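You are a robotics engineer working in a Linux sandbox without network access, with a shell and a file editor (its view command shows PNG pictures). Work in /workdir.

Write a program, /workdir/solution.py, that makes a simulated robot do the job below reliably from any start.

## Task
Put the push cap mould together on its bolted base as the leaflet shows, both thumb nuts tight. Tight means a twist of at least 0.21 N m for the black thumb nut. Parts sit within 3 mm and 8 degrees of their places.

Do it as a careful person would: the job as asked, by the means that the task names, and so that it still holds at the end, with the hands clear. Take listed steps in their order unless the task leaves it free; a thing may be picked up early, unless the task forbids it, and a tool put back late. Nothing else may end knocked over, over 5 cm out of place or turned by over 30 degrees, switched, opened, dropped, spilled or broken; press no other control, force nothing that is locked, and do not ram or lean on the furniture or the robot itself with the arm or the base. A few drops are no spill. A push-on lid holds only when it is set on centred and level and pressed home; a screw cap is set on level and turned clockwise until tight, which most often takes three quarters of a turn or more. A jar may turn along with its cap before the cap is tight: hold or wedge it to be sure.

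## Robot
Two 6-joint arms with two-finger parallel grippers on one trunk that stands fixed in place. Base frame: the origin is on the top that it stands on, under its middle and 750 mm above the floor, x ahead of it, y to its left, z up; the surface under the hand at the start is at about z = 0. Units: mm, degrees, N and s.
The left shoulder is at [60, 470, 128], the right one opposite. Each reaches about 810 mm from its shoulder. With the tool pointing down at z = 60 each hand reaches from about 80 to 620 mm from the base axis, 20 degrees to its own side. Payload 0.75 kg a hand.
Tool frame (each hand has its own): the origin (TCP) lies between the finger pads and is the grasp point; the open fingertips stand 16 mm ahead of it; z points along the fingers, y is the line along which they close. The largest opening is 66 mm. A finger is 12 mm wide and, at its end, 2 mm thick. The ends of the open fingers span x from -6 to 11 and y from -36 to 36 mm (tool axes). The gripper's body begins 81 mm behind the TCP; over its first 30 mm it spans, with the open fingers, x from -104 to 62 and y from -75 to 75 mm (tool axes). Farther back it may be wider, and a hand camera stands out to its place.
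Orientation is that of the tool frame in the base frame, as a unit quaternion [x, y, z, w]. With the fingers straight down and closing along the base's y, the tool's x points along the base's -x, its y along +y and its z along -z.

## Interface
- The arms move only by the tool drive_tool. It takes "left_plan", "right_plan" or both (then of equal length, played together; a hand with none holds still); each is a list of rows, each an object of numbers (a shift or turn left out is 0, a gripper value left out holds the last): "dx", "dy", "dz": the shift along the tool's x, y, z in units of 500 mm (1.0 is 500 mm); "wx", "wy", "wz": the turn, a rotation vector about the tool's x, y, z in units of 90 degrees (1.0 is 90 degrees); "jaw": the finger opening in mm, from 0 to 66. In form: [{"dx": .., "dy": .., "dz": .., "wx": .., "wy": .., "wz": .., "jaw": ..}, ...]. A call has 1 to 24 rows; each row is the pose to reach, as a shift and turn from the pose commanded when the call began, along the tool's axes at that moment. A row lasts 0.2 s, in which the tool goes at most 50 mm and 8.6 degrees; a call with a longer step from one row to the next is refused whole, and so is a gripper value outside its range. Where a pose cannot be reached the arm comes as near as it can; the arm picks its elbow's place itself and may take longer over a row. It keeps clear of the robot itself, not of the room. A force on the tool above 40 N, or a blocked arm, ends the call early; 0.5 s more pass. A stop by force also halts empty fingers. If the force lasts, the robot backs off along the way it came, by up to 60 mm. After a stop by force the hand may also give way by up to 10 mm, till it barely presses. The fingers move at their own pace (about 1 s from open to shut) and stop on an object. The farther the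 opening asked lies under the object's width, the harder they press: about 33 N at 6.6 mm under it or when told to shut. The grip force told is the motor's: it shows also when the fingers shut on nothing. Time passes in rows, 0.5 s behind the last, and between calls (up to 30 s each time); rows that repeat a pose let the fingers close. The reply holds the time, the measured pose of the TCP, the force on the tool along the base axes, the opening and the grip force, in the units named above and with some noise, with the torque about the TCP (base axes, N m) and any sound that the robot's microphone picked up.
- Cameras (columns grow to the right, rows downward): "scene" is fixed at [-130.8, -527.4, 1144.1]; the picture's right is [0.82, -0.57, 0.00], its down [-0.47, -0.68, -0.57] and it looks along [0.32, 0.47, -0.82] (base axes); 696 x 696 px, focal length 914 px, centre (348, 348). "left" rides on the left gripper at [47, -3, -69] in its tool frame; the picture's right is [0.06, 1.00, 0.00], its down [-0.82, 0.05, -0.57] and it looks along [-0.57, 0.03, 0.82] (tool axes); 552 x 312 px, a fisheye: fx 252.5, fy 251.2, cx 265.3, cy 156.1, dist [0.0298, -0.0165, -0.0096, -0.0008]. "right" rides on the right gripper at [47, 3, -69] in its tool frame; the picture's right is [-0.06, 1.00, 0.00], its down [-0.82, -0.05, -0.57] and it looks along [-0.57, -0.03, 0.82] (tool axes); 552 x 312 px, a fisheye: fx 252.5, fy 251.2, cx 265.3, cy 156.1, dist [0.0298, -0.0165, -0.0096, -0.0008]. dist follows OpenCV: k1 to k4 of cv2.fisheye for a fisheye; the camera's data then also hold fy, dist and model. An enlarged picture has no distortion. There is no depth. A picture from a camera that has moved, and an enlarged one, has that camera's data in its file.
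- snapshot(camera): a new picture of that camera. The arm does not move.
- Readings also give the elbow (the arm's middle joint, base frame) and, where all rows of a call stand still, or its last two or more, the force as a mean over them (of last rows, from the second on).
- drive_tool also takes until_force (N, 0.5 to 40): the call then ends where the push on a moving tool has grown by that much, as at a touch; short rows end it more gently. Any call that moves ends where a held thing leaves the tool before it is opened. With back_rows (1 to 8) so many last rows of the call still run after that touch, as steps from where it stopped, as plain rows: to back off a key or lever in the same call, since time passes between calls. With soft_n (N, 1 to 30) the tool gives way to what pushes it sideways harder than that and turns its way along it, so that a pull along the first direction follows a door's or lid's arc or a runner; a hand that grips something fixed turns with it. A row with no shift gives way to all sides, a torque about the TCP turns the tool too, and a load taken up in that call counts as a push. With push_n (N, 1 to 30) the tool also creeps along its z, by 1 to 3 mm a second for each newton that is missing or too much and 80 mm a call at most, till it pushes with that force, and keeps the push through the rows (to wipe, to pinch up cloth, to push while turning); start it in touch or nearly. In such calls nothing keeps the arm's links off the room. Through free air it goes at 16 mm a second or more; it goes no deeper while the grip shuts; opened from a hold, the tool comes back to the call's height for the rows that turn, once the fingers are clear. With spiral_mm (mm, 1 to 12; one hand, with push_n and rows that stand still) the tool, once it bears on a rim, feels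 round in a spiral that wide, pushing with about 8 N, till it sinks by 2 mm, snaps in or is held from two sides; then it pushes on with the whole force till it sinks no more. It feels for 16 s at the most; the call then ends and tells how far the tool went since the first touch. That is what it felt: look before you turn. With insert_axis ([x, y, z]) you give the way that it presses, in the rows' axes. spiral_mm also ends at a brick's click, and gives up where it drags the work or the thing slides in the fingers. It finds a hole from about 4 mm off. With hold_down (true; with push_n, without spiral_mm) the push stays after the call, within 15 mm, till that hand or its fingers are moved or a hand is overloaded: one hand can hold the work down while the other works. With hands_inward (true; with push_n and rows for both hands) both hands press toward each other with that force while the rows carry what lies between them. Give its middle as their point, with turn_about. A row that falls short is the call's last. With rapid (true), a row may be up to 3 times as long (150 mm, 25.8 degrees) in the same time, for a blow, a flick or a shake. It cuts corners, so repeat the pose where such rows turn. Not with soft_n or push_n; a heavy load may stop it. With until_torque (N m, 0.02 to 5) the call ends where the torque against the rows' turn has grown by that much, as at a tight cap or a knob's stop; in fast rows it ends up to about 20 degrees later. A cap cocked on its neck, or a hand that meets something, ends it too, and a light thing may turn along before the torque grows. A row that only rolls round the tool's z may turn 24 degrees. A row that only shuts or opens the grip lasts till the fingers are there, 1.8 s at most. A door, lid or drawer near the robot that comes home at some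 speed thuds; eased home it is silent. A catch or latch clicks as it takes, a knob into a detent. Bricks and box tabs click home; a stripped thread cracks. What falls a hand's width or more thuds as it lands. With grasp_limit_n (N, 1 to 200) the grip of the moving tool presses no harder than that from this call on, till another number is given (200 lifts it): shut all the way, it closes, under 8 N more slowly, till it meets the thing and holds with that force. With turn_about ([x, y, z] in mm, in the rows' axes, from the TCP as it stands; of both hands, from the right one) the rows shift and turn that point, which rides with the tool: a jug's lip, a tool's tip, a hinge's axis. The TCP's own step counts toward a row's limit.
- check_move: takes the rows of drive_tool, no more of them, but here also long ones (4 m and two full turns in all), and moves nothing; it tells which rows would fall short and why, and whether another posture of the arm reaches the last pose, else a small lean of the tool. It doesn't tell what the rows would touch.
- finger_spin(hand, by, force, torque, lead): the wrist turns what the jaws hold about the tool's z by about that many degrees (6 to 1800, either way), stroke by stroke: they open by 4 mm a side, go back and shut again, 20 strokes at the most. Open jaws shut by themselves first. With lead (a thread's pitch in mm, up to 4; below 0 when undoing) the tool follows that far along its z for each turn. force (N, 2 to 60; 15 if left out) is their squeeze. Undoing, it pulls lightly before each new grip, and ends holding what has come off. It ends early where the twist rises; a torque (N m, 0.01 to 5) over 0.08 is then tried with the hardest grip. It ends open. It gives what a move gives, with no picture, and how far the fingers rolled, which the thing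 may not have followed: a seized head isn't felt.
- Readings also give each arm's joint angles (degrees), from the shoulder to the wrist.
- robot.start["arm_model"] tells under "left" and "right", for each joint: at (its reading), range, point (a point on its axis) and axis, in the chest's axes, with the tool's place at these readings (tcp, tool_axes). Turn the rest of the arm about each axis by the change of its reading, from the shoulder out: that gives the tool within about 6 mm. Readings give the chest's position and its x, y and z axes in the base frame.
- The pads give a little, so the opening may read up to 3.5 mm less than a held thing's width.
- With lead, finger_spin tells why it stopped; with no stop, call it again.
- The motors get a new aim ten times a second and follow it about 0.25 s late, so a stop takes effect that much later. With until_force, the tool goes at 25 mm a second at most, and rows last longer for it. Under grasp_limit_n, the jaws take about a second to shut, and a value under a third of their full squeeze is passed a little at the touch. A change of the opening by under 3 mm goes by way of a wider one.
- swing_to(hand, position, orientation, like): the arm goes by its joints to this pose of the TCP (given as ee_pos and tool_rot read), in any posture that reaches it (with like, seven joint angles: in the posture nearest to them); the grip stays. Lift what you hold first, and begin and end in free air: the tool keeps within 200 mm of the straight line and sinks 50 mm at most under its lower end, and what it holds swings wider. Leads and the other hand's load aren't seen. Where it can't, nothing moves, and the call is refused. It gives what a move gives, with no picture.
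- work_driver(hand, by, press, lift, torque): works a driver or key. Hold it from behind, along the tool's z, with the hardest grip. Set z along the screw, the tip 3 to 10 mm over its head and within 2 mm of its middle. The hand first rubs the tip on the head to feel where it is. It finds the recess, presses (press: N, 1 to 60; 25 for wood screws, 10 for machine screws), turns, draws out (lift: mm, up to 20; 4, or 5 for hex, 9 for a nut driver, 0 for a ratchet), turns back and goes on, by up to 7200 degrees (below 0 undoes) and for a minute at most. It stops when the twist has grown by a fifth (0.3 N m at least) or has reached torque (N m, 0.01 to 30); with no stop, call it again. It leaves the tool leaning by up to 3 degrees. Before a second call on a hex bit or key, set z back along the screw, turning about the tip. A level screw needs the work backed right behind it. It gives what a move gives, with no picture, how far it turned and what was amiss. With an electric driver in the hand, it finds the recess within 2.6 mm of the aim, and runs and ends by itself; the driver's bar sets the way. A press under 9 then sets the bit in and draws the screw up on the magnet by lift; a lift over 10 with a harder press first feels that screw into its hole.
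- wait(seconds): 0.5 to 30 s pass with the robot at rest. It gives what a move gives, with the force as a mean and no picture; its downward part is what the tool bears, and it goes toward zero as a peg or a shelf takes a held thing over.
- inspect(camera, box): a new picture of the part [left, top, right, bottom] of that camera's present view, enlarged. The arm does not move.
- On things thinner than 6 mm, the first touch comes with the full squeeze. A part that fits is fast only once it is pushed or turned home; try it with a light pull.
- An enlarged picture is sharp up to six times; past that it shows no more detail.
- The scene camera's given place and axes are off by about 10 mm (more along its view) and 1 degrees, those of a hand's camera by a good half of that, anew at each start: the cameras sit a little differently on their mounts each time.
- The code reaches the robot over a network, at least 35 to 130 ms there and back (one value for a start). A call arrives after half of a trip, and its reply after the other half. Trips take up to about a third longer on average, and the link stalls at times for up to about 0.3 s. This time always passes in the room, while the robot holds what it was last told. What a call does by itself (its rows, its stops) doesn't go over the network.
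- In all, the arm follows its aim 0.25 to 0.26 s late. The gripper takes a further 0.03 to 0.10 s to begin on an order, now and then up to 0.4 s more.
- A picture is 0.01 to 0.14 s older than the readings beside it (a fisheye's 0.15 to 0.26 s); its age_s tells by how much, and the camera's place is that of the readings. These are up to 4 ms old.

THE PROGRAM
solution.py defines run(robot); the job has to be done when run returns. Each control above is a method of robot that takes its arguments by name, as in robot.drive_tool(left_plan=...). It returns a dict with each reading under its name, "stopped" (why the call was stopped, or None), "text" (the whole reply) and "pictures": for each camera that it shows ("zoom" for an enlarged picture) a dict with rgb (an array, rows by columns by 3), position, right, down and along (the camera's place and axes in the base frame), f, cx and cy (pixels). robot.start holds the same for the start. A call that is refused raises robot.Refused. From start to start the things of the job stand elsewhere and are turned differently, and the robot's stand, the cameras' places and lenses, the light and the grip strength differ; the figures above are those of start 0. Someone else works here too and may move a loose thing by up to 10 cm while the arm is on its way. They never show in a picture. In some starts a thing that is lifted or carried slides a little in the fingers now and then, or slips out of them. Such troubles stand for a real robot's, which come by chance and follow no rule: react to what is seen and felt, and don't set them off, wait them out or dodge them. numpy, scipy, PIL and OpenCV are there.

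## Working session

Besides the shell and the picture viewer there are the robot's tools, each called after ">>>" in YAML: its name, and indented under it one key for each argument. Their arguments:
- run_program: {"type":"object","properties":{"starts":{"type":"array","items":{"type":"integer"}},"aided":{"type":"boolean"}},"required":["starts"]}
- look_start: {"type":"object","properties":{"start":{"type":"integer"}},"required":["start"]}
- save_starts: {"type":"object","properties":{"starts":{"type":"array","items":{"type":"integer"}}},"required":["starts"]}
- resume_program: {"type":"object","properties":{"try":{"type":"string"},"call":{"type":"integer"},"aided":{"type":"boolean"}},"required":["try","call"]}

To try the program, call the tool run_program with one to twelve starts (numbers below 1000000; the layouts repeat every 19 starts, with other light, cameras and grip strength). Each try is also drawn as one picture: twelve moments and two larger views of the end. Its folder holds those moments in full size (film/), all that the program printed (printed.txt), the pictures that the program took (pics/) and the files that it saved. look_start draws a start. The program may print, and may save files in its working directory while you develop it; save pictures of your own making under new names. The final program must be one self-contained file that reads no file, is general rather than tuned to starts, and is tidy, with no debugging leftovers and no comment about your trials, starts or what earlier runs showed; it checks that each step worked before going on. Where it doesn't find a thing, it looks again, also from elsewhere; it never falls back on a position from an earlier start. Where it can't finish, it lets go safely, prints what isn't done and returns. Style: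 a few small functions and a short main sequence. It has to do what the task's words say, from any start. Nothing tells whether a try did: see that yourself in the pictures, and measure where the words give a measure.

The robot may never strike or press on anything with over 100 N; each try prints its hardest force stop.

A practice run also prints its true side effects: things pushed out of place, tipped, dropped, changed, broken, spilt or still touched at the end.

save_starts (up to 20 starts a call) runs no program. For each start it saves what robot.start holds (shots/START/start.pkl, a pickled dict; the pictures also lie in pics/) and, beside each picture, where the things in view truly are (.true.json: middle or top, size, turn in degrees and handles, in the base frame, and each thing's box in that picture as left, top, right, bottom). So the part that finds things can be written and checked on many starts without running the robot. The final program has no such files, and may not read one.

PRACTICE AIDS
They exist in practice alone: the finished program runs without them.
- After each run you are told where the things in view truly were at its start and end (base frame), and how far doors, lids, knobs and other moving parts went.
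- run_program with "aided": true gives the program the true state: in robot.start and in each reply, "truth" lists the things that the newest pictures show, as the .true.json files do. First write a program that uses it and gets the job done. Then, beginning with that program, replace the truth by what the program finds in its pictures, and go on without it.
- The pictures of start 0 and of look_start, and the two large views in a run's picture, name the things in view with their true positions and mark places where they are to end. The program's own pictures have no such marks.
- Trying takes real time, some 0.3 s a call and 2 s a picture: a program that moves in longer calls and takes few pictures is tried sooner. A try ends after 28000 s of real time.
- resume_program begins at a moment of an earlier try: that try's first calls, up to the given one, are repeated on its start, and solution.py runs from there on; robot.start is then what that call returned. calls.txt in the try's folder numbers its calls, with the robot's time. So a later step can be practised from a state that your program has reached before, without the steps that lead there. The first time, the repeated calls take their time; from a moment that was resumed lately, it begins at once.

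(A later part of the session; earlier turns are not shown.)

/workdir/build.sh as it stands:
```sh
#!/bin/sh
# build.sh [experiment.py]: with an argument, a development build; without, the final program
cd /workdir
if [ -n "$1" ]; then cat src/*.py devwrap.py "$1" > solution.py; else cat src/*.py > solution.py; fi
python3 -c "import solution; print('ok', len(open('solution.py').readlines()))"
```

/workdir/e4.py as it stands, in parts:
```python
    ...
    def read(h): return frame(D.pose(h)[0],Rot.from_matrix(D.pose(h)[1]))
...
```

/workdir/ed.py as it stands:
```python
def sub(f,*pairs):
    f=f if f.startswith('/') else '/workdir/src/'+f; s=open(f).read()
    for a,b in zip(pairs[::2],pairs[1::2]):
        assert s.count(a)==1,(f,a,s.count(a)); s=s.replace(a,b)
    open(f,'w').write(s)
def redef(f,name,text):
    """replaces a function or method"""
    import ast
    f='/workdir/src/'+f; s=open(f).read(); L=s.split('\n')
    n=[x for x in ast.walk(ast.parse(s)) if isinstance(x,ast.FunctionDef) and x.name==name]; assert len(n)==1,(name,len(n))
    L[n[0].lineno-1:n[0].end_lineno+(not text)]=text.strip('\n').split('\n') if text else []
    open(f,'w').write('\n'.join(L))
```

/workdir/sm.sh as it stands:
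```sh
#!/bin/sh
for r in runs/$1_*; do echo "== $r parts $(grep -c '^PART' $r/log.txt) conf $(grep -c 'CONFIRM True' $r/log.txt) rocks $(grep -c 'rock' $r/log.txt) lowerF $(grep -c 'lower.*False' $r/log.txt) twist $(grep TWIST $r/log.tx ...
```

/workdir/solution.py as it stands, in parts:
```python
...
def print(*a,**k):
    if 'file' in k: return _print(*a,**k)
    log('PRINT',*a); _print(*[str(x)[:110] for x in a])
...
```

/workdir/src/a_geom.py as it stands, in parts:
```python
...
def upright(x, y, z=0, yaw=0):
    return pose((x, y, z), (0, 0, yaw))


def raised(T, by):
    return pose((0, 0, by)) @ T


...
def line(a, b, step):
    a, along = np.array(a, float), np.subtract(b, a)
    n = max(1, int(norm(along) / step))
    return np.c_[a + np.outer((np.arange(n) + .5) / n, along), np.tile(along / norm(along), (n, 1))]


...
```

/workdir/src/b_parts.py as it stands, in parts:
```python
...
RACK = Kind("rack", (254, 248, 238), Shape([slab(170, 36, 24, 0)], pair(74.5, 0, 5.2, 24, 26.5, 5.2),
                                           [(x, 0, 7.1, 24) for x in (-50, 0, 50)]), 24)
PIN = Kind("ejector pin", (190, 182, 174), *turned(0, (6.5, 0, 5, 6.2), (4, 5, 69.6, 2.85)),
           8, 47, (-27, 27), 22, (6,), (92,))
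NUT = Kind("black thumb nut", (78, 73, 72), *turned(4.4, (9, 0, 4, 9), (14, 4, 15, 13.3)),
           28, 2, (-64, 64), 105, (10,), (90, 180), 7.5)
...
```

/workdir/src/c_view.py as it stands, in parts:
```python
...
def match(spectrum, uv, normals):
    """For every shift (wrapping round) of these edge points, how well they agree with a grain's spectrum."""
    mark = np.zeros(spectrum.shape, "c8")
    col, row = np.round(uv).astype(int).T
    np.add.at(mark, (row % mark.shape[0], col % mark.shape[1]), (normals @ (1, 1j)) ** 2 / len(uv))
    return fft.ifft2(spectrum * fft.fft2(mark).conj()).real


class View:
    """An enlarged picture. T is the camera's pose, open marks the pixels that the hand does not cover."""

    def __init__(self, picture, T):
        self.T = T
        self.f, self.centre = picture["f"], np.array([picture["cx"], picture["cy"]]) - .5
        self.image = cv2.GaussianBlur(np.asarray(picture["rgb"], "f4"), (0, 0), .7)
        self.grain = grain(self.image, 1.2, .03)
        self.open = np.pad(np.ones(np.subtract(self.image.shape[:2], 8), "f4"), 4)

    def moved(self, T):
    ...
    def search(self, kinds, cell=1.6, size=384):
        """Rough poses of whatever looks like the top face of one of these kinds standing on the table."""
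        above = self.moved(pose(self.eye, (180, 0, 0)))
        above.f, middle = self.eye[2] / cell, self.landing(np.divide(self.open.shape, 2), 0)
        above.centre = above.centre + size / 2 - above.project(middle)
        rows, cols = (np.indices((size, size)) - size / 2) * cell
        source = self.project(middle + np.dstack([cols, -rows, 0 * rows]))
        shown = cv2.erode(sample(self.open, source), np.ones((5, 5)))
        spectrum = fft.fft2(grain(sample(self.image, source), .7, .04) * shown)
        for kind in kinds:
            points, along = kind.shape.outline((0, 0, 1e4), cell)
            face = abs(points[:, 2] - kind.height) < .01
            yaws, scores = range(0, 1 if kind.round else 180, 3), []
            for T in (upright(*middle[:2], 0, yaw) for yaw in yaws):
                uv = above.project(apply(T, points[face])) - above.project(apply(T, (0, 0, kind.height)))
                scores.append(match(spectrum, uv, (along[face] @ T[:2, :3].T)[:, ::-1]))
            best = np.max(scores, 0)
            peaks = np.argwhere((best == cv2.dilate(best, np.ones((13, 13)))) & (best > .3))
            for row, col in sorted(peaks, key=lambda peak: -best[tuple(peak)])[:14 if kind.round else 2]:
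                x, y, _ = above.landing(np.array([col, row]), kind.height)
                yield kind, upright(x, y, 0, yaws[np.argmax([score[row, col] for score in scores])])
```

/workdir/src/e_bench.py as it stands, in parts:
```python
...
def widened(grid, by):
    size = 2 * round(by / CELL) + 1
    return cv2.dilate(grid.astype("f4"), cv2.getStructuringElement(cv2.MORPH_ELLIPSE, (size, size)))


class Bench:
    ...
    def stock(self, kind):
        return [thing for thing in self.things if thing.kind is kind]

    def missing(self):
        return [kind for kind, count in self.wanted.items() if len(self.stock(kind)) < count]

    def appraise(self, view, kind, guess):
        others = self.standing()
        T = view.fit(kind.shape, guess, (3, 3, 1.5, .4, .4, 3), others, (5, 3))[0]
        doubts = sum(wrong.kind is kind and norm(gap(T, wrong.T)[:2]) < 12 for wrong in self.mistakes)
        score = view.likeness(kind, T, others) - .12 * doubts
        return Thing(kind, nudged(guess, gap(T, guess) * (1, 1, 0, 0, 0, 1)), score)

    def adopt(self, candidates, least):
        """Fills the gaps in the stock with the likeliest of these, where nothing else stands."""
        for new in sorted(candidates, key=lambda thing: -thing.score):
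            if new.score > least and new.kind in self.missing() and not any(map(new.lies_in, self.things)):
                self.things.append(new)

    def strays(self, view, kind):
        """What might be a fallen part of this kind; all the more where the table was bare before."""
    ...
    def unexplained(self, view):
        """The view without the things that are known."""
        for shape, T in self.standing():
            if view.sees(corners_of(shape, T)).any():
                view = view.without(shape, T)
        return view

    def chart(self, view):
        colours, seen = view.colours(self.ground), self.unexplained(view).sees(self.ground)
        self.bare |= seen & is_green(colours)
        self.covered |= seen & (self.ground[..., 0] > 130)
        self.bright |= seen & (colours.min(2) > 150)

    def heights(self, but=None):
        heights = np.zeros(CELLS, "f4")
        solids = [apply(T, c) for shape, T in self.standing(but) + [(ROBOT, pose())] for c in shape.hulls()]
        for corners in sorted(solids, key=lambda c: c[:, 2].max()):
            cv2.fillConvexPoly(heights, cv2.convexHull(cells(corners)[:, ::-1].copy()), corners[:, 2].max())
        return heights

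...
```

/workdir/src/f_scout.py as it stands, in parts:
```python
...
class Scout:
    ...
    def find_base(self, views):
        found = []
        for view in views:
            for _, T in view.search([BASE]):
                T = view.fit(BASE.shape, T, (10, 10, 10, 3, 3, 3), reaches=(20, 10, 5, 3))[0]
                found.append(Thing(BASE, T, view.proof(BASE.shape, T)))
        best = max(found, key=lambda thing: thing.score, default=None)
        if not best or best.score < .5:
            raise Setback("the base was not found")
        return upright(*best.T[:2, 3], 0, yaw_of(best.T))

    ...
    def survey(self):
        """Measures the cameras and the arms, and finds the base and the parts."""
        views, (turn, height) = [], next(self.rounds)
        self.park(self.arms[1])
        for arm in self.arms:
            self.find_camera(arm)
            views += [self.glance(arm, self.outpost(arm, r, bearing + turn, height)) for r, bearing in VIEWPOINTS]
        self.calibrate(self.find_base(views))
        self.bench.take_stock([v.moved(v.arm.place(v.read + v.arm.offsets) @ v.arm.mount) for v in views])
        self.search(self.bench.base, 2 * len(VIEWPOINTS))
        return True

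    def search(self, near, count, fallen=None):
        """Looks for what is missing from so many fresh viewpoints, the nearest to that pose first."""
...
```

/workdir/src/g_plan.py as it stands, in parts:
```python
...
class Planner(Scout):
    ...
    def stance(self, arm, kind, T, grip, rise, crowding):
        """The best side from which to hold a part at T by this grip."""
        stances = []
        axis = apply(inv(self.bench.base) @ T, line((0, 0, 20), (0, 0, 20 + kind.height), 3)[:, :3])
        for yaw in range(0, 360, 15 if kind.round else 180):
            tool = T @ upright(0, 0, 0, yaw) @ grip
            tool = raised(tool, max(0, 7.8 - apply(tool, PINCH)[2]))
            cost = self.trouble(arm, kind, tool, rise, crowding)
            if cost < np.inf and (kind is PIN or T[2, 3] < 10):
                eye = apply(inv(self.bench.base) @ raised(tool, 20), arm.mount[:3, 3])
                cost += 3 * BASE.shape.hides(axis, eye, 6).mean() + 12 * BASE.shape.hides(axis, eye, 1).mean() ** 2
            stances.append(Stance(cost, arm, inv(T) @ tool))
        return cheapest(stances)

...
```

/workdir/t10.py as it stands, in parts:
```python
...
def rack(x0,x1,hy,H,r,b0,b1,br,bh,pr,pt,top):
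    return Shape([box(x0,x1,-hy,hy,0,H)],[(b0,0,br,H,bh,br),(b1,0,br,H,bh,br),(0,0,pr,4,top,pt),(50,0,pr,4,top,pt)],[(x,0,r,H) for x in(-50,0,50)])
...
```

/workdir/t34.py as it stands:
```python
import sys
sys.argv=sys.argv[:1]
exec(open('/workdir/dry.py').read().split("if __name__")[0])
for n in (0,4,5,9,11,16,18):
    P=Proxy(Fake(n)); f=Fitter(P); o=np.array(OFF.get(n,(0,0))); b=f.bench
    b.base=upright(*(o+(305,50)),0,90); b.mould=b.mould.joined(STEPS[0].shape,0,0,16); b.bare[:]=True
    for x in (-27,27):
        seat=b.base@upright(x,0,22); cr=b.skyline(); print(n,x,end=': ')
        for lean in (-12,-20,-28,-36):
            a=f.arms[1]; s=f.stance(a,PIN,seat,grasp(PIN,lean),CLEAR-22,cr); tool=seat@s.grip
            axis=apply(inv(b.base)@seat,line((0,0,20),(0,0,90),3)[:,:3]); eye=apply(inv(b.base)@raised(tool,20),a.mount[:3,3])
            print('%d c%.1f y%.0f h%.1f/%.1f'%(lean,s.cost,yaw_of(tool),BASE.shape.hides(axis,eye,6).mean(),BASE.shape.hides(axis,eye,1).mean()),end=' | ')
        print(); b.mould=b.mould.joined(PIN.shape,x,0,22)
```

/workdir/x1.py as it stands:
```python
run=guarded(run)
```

```bash
cd /workdir; ls -la runs/032_start68 runs/032_start68/ck 2>&1 | head -20; tail -5 runs/032_start68/log.txt | cut -c1-250; cat runs/032_start68/printed.txt | tail; tail -2 runs/032_start68/calls.txt | cut -c1-200; ./sm.sh 032 5; df -h . | tail -1; free -m; cat /sys/fs/cgroup/memory.events /sys/fs/cgroup/memory.max /sys/fs/cgroup/memory.peak 2>&1; dmesg 2>&1 | tail -5
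```

```text
ls: cannot access 'runs/032_start68/ck': No such file or directory
runs/032_start68:
total 1412
drwxr-xr-x   4 agent agent    4096 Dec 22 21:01 .
drwxr-xr-x 108 agent agent    4096 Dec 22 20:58 ..
-rw-r--r--   1 agent agent    1345 Jan  1  1970 calls.txt
drwxr-xr-x   2 agent agent    4096 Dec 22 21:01 film
-rw-r--r--   1 agent agent 1337935 Jan  1  1970 film.png
-rw-r--r--   1 agent agent    4225 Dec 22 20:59 log.txt
drwxr-xr-x   2 agent agent    4096 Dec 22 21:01 pics
-rw-r--r--   1 agent agent       0 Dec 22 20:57 printed.txt
-rw-r--r--   1 agent agent   76080 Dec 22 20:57 solution.py
  #67 look f485
  #68 t108 l p45 [278.7 110.3 176.6] err [-1.5 -1.8  1.6 -0.2 -0.  -0.4] F [6.1, -8.4, 2.4] o 66.1
  #69 look f452
sightings 4
CAL (array([ 0.77, -0.13, -0.15, -1.57,  2.16, -2.03]), array([ 41.99,   3.76, -58.52])) (array([ 1.17,  0.17, -0.75, -2.64,  1.16,  2.74]), array([ 56.75,   2.63, -74.65])) [299.57  99.51] 90.48337626332254
68 108.5 s drive_tool
69 108.5 s inspect
== runs/032_start56 parts 17 conf 19 rocks 1 lowerF 0 twist 0.38 0.39  END real 1726 cpu 107
SETBACK #248 part 6 the red buffer does not lie in the fingers as it should
== runs/032_start57 parts 17 conf 19 rocks 0 lowerF 0 twist 0.42 0.44  END real 1521 cpu 107
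SETBACK #147 part 4 the blue retainer plate has slid too far in the fingers
== runs/032_start58 parts 17 conf 19 rocks 1 lowerF 0 twist 0.38 0.41  END real 1650 cpu 108
== runs/032_start61 parts 17 conf 19 rocks 1 lowerF 0 twist 0.41 0.38  END real 1438 cpu 96
== runs/032_start62 parts 17 conf 19 rocks 0 lowerF 0 twist 0.36 0.36  END real 1603 cpu 120
SETBACK #238 part 7 stopped in row 8 (right hand): the held thing left the tool
SETBACK #393 part 12 stopped in row 11 (left hand): the held thing left the tool
== runs/032_start65 parts 17 conf 19 rocks 2 lowerF 0 twist 0.37 0.46  END real 1574 cpu 94
== runs/032_start66 parts 17 conf 19 rocks 1 lowerF 0 twist 0.38 0.39  END real 1580 cpu 101
SETBACK #231 part 7 stopped in row 8 (right hand): the held thing left the tool
== runs/032_start68 parts 0 conf 0 rocks 0 lowerF 0 twist  
== runs/032_start69 parts 17 conf 19 rocks 5 lowerF 2 twist 0.39 0.40  END real 1814 cpu 122
SETBACK #73 part 1 the left arm fell short
SETBACK #173 part 4 the fingers missed the blue retainer plate
SETBACK #178 part 4 the blue retainer plate is not where it was
== runs/032_start70 parts 17 conf 19 rocks 1 lowerF 0 twist 0.45 0.41  END real 1646 cpu 128
SETBACK #137 part 2 the ejector pin does not sit in its place
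SETBACK #423 part 13 stopped in row 7 (right hand): the held thing left the tool
SETBACK #429 part 13 the brass guide bush lies another way
SETBACK #557 part 15 stopped in row 6 (left hand): the held thing left the tool
== runs/032_start72 parts 17 conf 19 rocks 0 lowerF 0 twist 0.38 0.40  END real 1642 cpu 114
SETBACK #200 part 6 the red buffer is not where it was
== runs/032_start73 parts 17 conf 19 rocks 0 lowerF 0 twist 0.37 0.36  END real 1444 cpu 94
/dev/vda        252G  5.3G   76G   7% /
               total        used        free      shared  buff/cache   available
Mem:            3984         352        3393          13         472        3632
Swap:              0           0           0
cat: /sys/fs/cgroup/memory.events: No such file or directory
cat: /sys/fs/cgroup/memory.max: No such file or directory
cat: /sys/fs/cgroup/memory.peak: No such file or directory
bash: line 207: dmesg: command not found
```

```bash
cd /workdir && python3 - <<'E'
from ed import *
sub('c_view.py','''        self.T = T
        self.f, self.centre = picture["f"], np.array([picture["cx"], picture["cy"]]) - .5
        self.image = cv2.GaussianBlur(np.asarray(picture["rgb"], "f4"), (0, 0), .7)
        self.grain = grain(self.image, 1.2, .03)
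        self.open = np.pad(np.ones(np.subtract(self.image.shape[:2], 8), "f4"), 4)
''','''        self.T, self.rgb = T, np.asarray(picture["rgb"])
        self.f, self.centre = picture["f"], np.array([picture["cx"], picture["cy"]]) - .5
        self.open = np.pad(np.ones(np.subtract(self.rgb.shape[:2], 8), "f4"), 4)

    @functools.cached_property
    def image(self):
        return cv2.GaussianBlur(self.rgb.astype("f4"), (0, 0), .7)

    @functools.cached_property
    def grain(self):
        return grain(self.image, 1.2, .03)
''','''            yaws, scores = range(0, 1 if kind.round else 180, 3), []
            for T in (upright(*middle[:2], 0, yaw) for yaw in yaws):
''','''            yaws = range(0, 1 if kind.round else 180, 3)
            scores = np.zeros((len(yaws), size, size), "f4")
            for score, T in zip(scores, (upright(*middle[:2], 0, yaw) for yaw in yaws)):
''','''                scores.append(match(spectrum, uv, (along[face] @ T[:2, :3].T)[:, ::-1]))
            best = np.max(scores, 0)
''','''                score[:] = match(spectrum, uv, (along[face] @ T[:2, :3].T)[:, ::-1])
            best = scores.max(0)
''','''yaws[np.argmax([score[row, col] for score in scores])]''','''yaws[scores[:, row, col].argmax()]''',
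'''class View:''','''def in_turn(views):
    """Hands out copies, so that what is worked out from one picture is freed before the next."""
    return map(copy.copy, views)


class View:''')
redef('e_bench.py','take_stock','''
    def candidates(self, view, fallen):
        for kind, guess in self.unexplained(view).search([kind for kind in self.missing() if kind is not PIN]):
            yield self.appraise(view, kind, guess)
        if fallen and fallen.round:
            yield from self.strays(view, fallen)

    def take_stock(self, views, fallen=None):
        """Looks in these views for the missing things; one of the fallen kind may lie any way up."""
        self.adopt([thing for view in in_turn(views) for thing in self.candidates(view, fallen)], .4)
        holes = [rack.T @ upright(x, 0, 4) for rack in self.stock(RACK) for x, *_ in RACK.shape.rims]
        self.adopt([self.appraise(view, PIN, hole) for view in in_turn(views) for hole in holes], .22)
        for view in in_turn(views):
            self.chart(view)
        self.bare |= widened(self.heights(), 8) > 0
''')
sub('f_scout.py','''        for view in views:
            for _, T''','''        for view in in_turn(views):
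            for _, T''')
E
python3 t38.py; grep -B7 -A3 "SETBACK #248" runs/032_start56/log.txt | cut -c1-160; python3 ov.py 032_start56 3 400 248 032_start57 147 032_start70 429
```

```text
import 91 91 cpu 0.5
log 110 109 cpu 0.5
init 122 122 cpu 0.5
>find_base 179 167 cpu 1.8
find_base 230 179 cpu 5.0
>calibrate 230 179 cpu 5.0
calibrate 230 167 cpu 9.7
survey 262 206 cpu 28.6
18 13.90579097565875
  #244 t433 l p7 [299.9 -20.5  86.9] err [-0.1 -0.4  0.9 -0.1 -0.1 -0.3] F [-5.0, 6.7, -1.0] o 18.7
  lower 53 True [-0.1  -0.54 -4.05] [ 0.97  0.15 -0.42]
  #245 t436 l p7 [300.9 -19.7  65.9] err [1.1 0.2 1.5 0.2 0.4 0.2] F [0.0, -2.7, 4.7] o 18.7
  #246 t438 l p7 [301.3 -20.2  45.4] err [ 1.3 -0.2  3.4 -0.2  0.   0.2] F [0.8, -2.0, 4.3] o 18.7
  #247 t439 l p7 [300.5 -20.6  38.7] err [ 0.6 -0.6  2.2 -0.2  0.2  0.3] F [-2.0, 2.2, 3.5] o 18.7
  lower 0 True [ 0.51 -0.69  0.67] [0.07 0.39 0.27]
  #248 look f460
SETBACK #248 part 6 the red buffer does not lie in the fingers as it should
  #249 t444 l p10 [301.7 -19.8 136.3] err [ 1.3  0.8 -1.7  0.1  0.3  0.4] F [-0.7, -0.5, -6.4] o 18.7
  #250 t451 l p45 [238.6 118.5  70.8] err [-1.3 -1.4  0.8 -0.1  0.2 -0. ] F [0.9, -1.5, 4.7] o 18.7
  #251 look f460
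```

View /workdir/v/a.jpg

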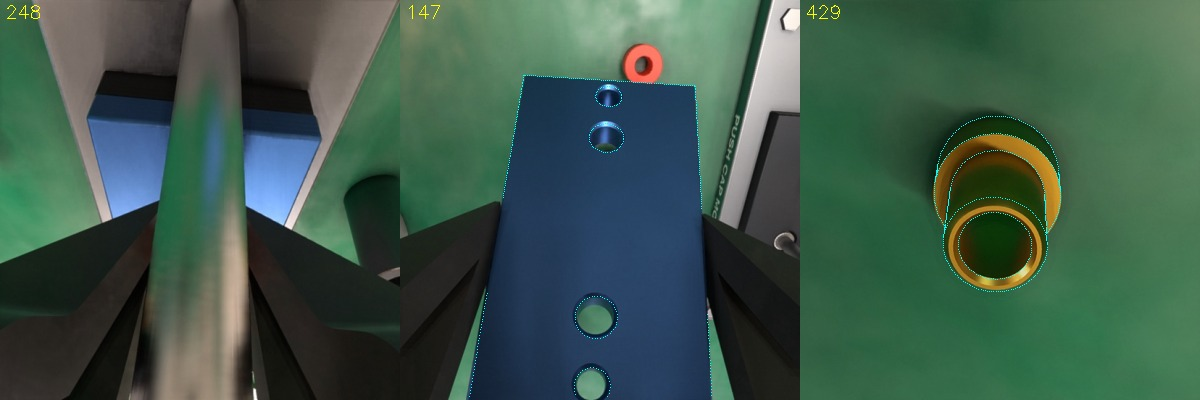

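View /workdir/runs/032_start70/film.png

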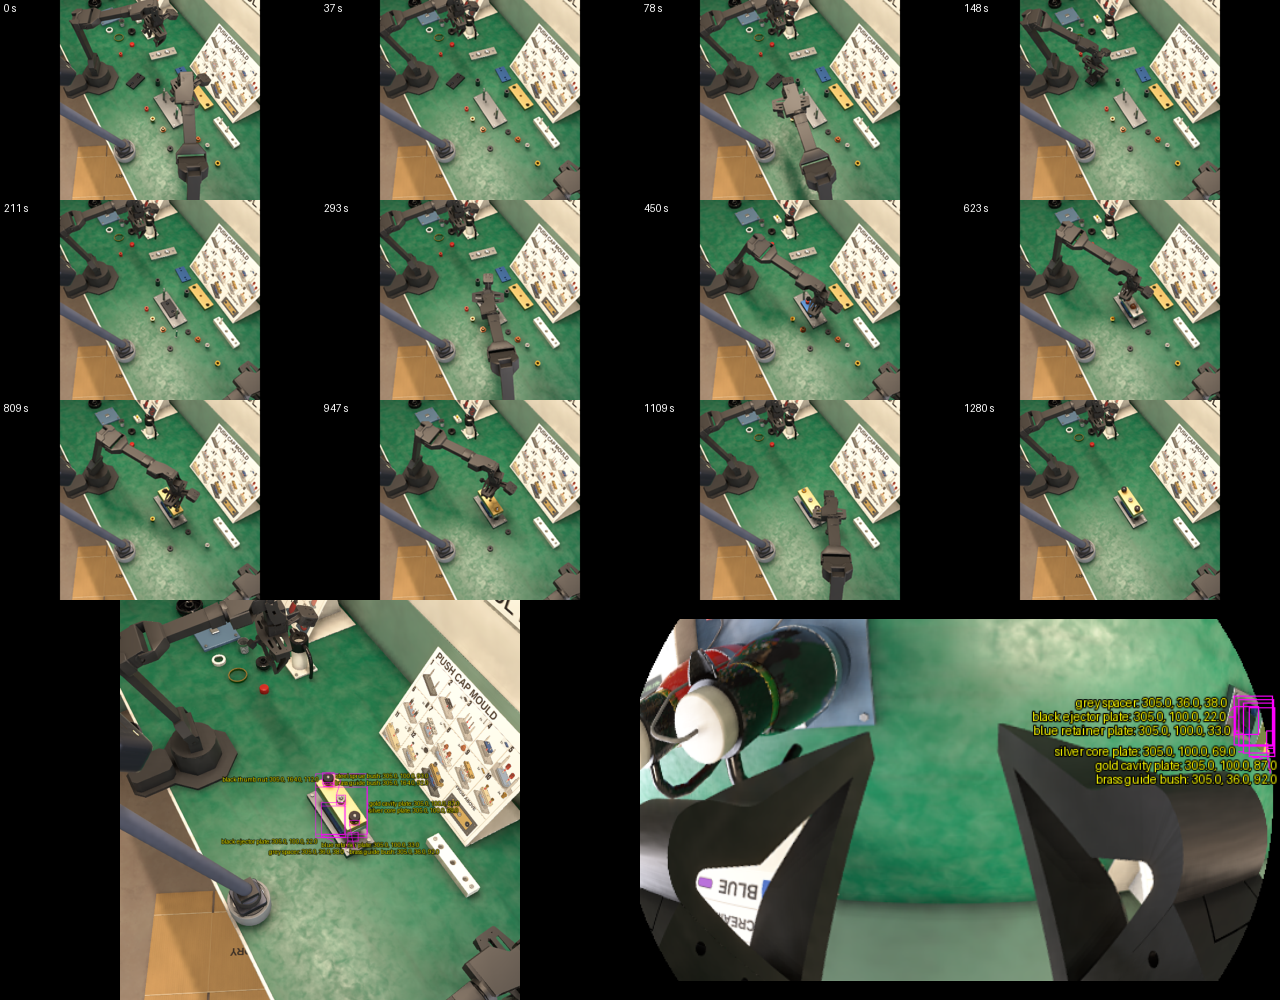

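```bash
cd /workdir && python3 dry.py 0 4 9 11 16 18 > /tmp/before.txt 2>&1; python3 - <<'E'
from ed import *
sub('g_plan.py','line((0, 0, 20), (0, 0, 20 + kind.height), 3)','line((0, 0, 0), (0, 0, kind.height), 3)',
'(kind is PIN or T[2, 3] < 10)','(T[2, 3] < 10 or kind.round and kind.seats != NUT.seats)',
'@ raised(tool, 20), arm.mount','@ tool, arm.mount',
'"""The best side from which to hold a part at T by this grip."""','"""The best side from which to hold a part at T by this grip, so that no post hides it from the camera."""')
E
python3 dry.py 0 4 9 11 16 18 > /tmp/after.txt 2>&1; diff <(tr ';' '\n' </tmp/before.txt) <(tr ';' '\n' </tmp/after.txt) | grep '^[<>]' | tr '\n' ' '; python3 t34.py | grep -e -27
```

```text
<  calls 459 t 667 cpu 16 >  calls 465 t 675 cpu 16 <  calls 450 t 656 cpu 28 >  calls 451 t 659 cpu 28 <  calls 439 t 641 cpu 38 >  calls 437 t 640 cpu 39 <  buf l0 0.0  >  buf l6 0.1  <  cor r-20 0.7  >  cor r0 0.0 > >  cor l0 0.0  <  calls 469 t 700 cpu 52 >  calls 481 t 716 cpu 58 <  calls 429 t 615 cpu 62 >  calls 434 t 623 cpu 69 <  buf l-20 0.6  >  buf l12 0.2  <  calls 449 t 647 cpu 71 >  calls 449 t 650 cpu 79 0 -27: -12 c2.8 y-120 h0.0/0.0 | -20 c12.8 y-105 h0.4/0.0 | -28 c15.7 y-90 h1.0/0.9 | -36 c3.5 y180 h0.0/0.0 | 
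4 -27: -12 c2.5 y-120 h0.0/0.0 | -20 c12.8 y-105 h0.4/0.0 | -28 c3.6 y165 h0.0/0.0 | -36 c2.0 y165 h0.0/0.0 | 
5 -27: -12 c2.5 y-120 h0.0/0.0 | -20 c12.8 y-105 h0.5/0.0 | -28 c3.8 y165 h0.0/0.0 | -36 c2.1 y165 h0.0/0.0 | 
9 -27: -12 c1.0 y120 h0.0/0.0 | -20 c1.0 y135 h0.0/0.0 | -28 c1.1 y150 h0.0/0.0 | -36 c1.3 y150 h0.0/0.0 | 
11 -27: -12 cinf y-90 h0.8/0.5 | -20 cinf y-90 h1.0/0.7 | -28 c15.7 y-90 h1.0/0.9 | -36 c15.9 y-90 h1.0/1.0 | 
16 -27: -12 c1.2 y120 h0.0/0.0 | -20 c1.2 y135 h0.0/0.0 | -28 c1.0 y150 h0.0/0.0 | -36 c1.3 y150 h0.0/0.0 | 
18 -27: -12 c0.8 y120 h0.0/0.0 | -20 c0.8 y135 h0.0/0.0 | -28 c1.0 y150 h0.0/0.0 | -36 c1.3 y135 h0.0/0.0 | 
```

```bash
cd /workdir && python3 - <<'E'
from ed import *
sub('g_plan.py','line((0, 0, 0), (0, 0, kind.height), 3)','line((0, 0, 20), (0, 0, 20 + kind.height), 3)',
'@ tool, arm.mount','@ raised(tool, 20), arm.mount')
E
python3 dry.py 0 4 9 11 16 18 > /tmp/after.txt 2>&1; diff <(tr ';' '\n' </tmp/before.txt) <(tr ';' '\n' </tmp/after.txt) | grep '^[<>]' | grep -v calls | tr '\n' ' '; python3 t34.py | grep -e -27 | cut -c1-60; grep -h "PLAN red buffer" runs/03[02]_*/log.txt | grep None | sed 's/.*\] //; s/c[0-9.]* //' | sort | uniq -c; grep -h "hold 0" runs/03[02]_*/log.txt | awk '{print substr($2,1,3)}' | sort | uniq -c
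```

```text
<  buf l-20 0.6  >  buf l12 0.2  0 -27: -12 c1.0 y-105 h0.1/0.0 | -20 c9.7 y-90 h1.0/0.7 | -2
4 -27: -12 c0.9 y-105 h0.1/0.0 | -20 c9.6 y-90 h1.0/0.7 | -2
5 -27: -12 c1.0 y-105 h0.2/0.0 | -20 c10.4 y-90 h1.0/0.7 | -
9 -27: -12 c0.7 y-105 h0.1/0.0 | -20 c1.0 y135 h0.0/0.0 | -2
11 -27: -12 cinf y-90 h0.8/0.5 | -20 cinf y-90 h1.0/0.7 | -2
16 -27: -12 c0.9 y-105 h0.1/0.0 | -20 c1.2 y135 h0.0/0.0 | -
18 -27: -12 c0.8 y120 h0.0/0.0 | -20 c0.8 y135 h0.0/0.0 | -2
     39 left lean-0 None
      2 left lean-12 None
      2 left lean-20 None
      1 left lean12 None
      2 left lean20 None
      2 left lean6 None
      1 right lean12 None
      1 0.1
      6 0.3
     66 0.4
    106 0.5
    187 0.6
    308 0.7
    145 0.8
     21 0.9
```

```bash
cd /workdir && ./build.sh && cat > tidy.py <<'E'
import ast,re,collections
s=open('/workdir/solution.py').read(); t=ast.parse(s)
print('long',[i+1 for i,l in enumerate(s.split('\n')) if len(l)>120 or l!=l.rstrip()])
uses=collections.Counter([n.id for n in ast.walk(t) if isinstance(n,ast.Name) and isinstance(n.ctx,ast.Load)]+[n.attr for n in ast.walk(t) if isinstance(n,ast.Attribute) and isinstance(n.ctx,ast.Load)])
defs=[n.name for n in ast.walk(t) if isinstance(n,(ast.FunctionDef,ast.ClassDef))]+[n.id for n in ast.walk(t) if isinstance(n,ast.Name) and isinstance(n.ctx,ast.Store)]+[n.attr for n in ast.walk(t) if isinstance(n,ast.Attribute) and isinstance(n.ctx,ast.Store)]+[(a.asname or a.name) for n in ast.walk(t) if isinstance(n,(ast.Import,ast.ImportFrom)) for a in n.names]
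print('unused',{d for d in defs if not uses[d]})
for f in ast.walk(t):
    if isinstance(f,ast.FunctionDef):
        ld={n.id for n in ast.walk(f) if isinstance(n,ast.Name) and isinstance(n.ctx,ast.Load)}
        u=({a.arg for a in f.args.args}|{n.id for n in ast.walk(f) if isinstance(n,ast.Name)})-ld-{'self','_'}
        if u: print(f.name,u)
print('longest',sorted([(f.end_lineno-f.lineno+1,f.name) for f in ast.walk(t) if isinstance(f,ast.FunctionDef)])[-4:])
print(re.findall(r'.*(?:truth|open\(|debug|trial|aided|pickle|print\().*',s))
E
python3 tidy.py; ./build.sh x1.py
```

```text
ok 1371
long []
unused {'_', 'run'}
longest [(20, 'follow'), (22, 'deliver'), (22, 'search'), (24, 'measure_hold')]
['        print("The mould is put together and both thumb nuts are tight.")', '        print(f"Stopped: {reason}. Not fitted: {\', \'.join(kind.name for kind, _ in to_do)}.")', '        print(f"A hand is not clear: {reason}.")']
ok 1501
```

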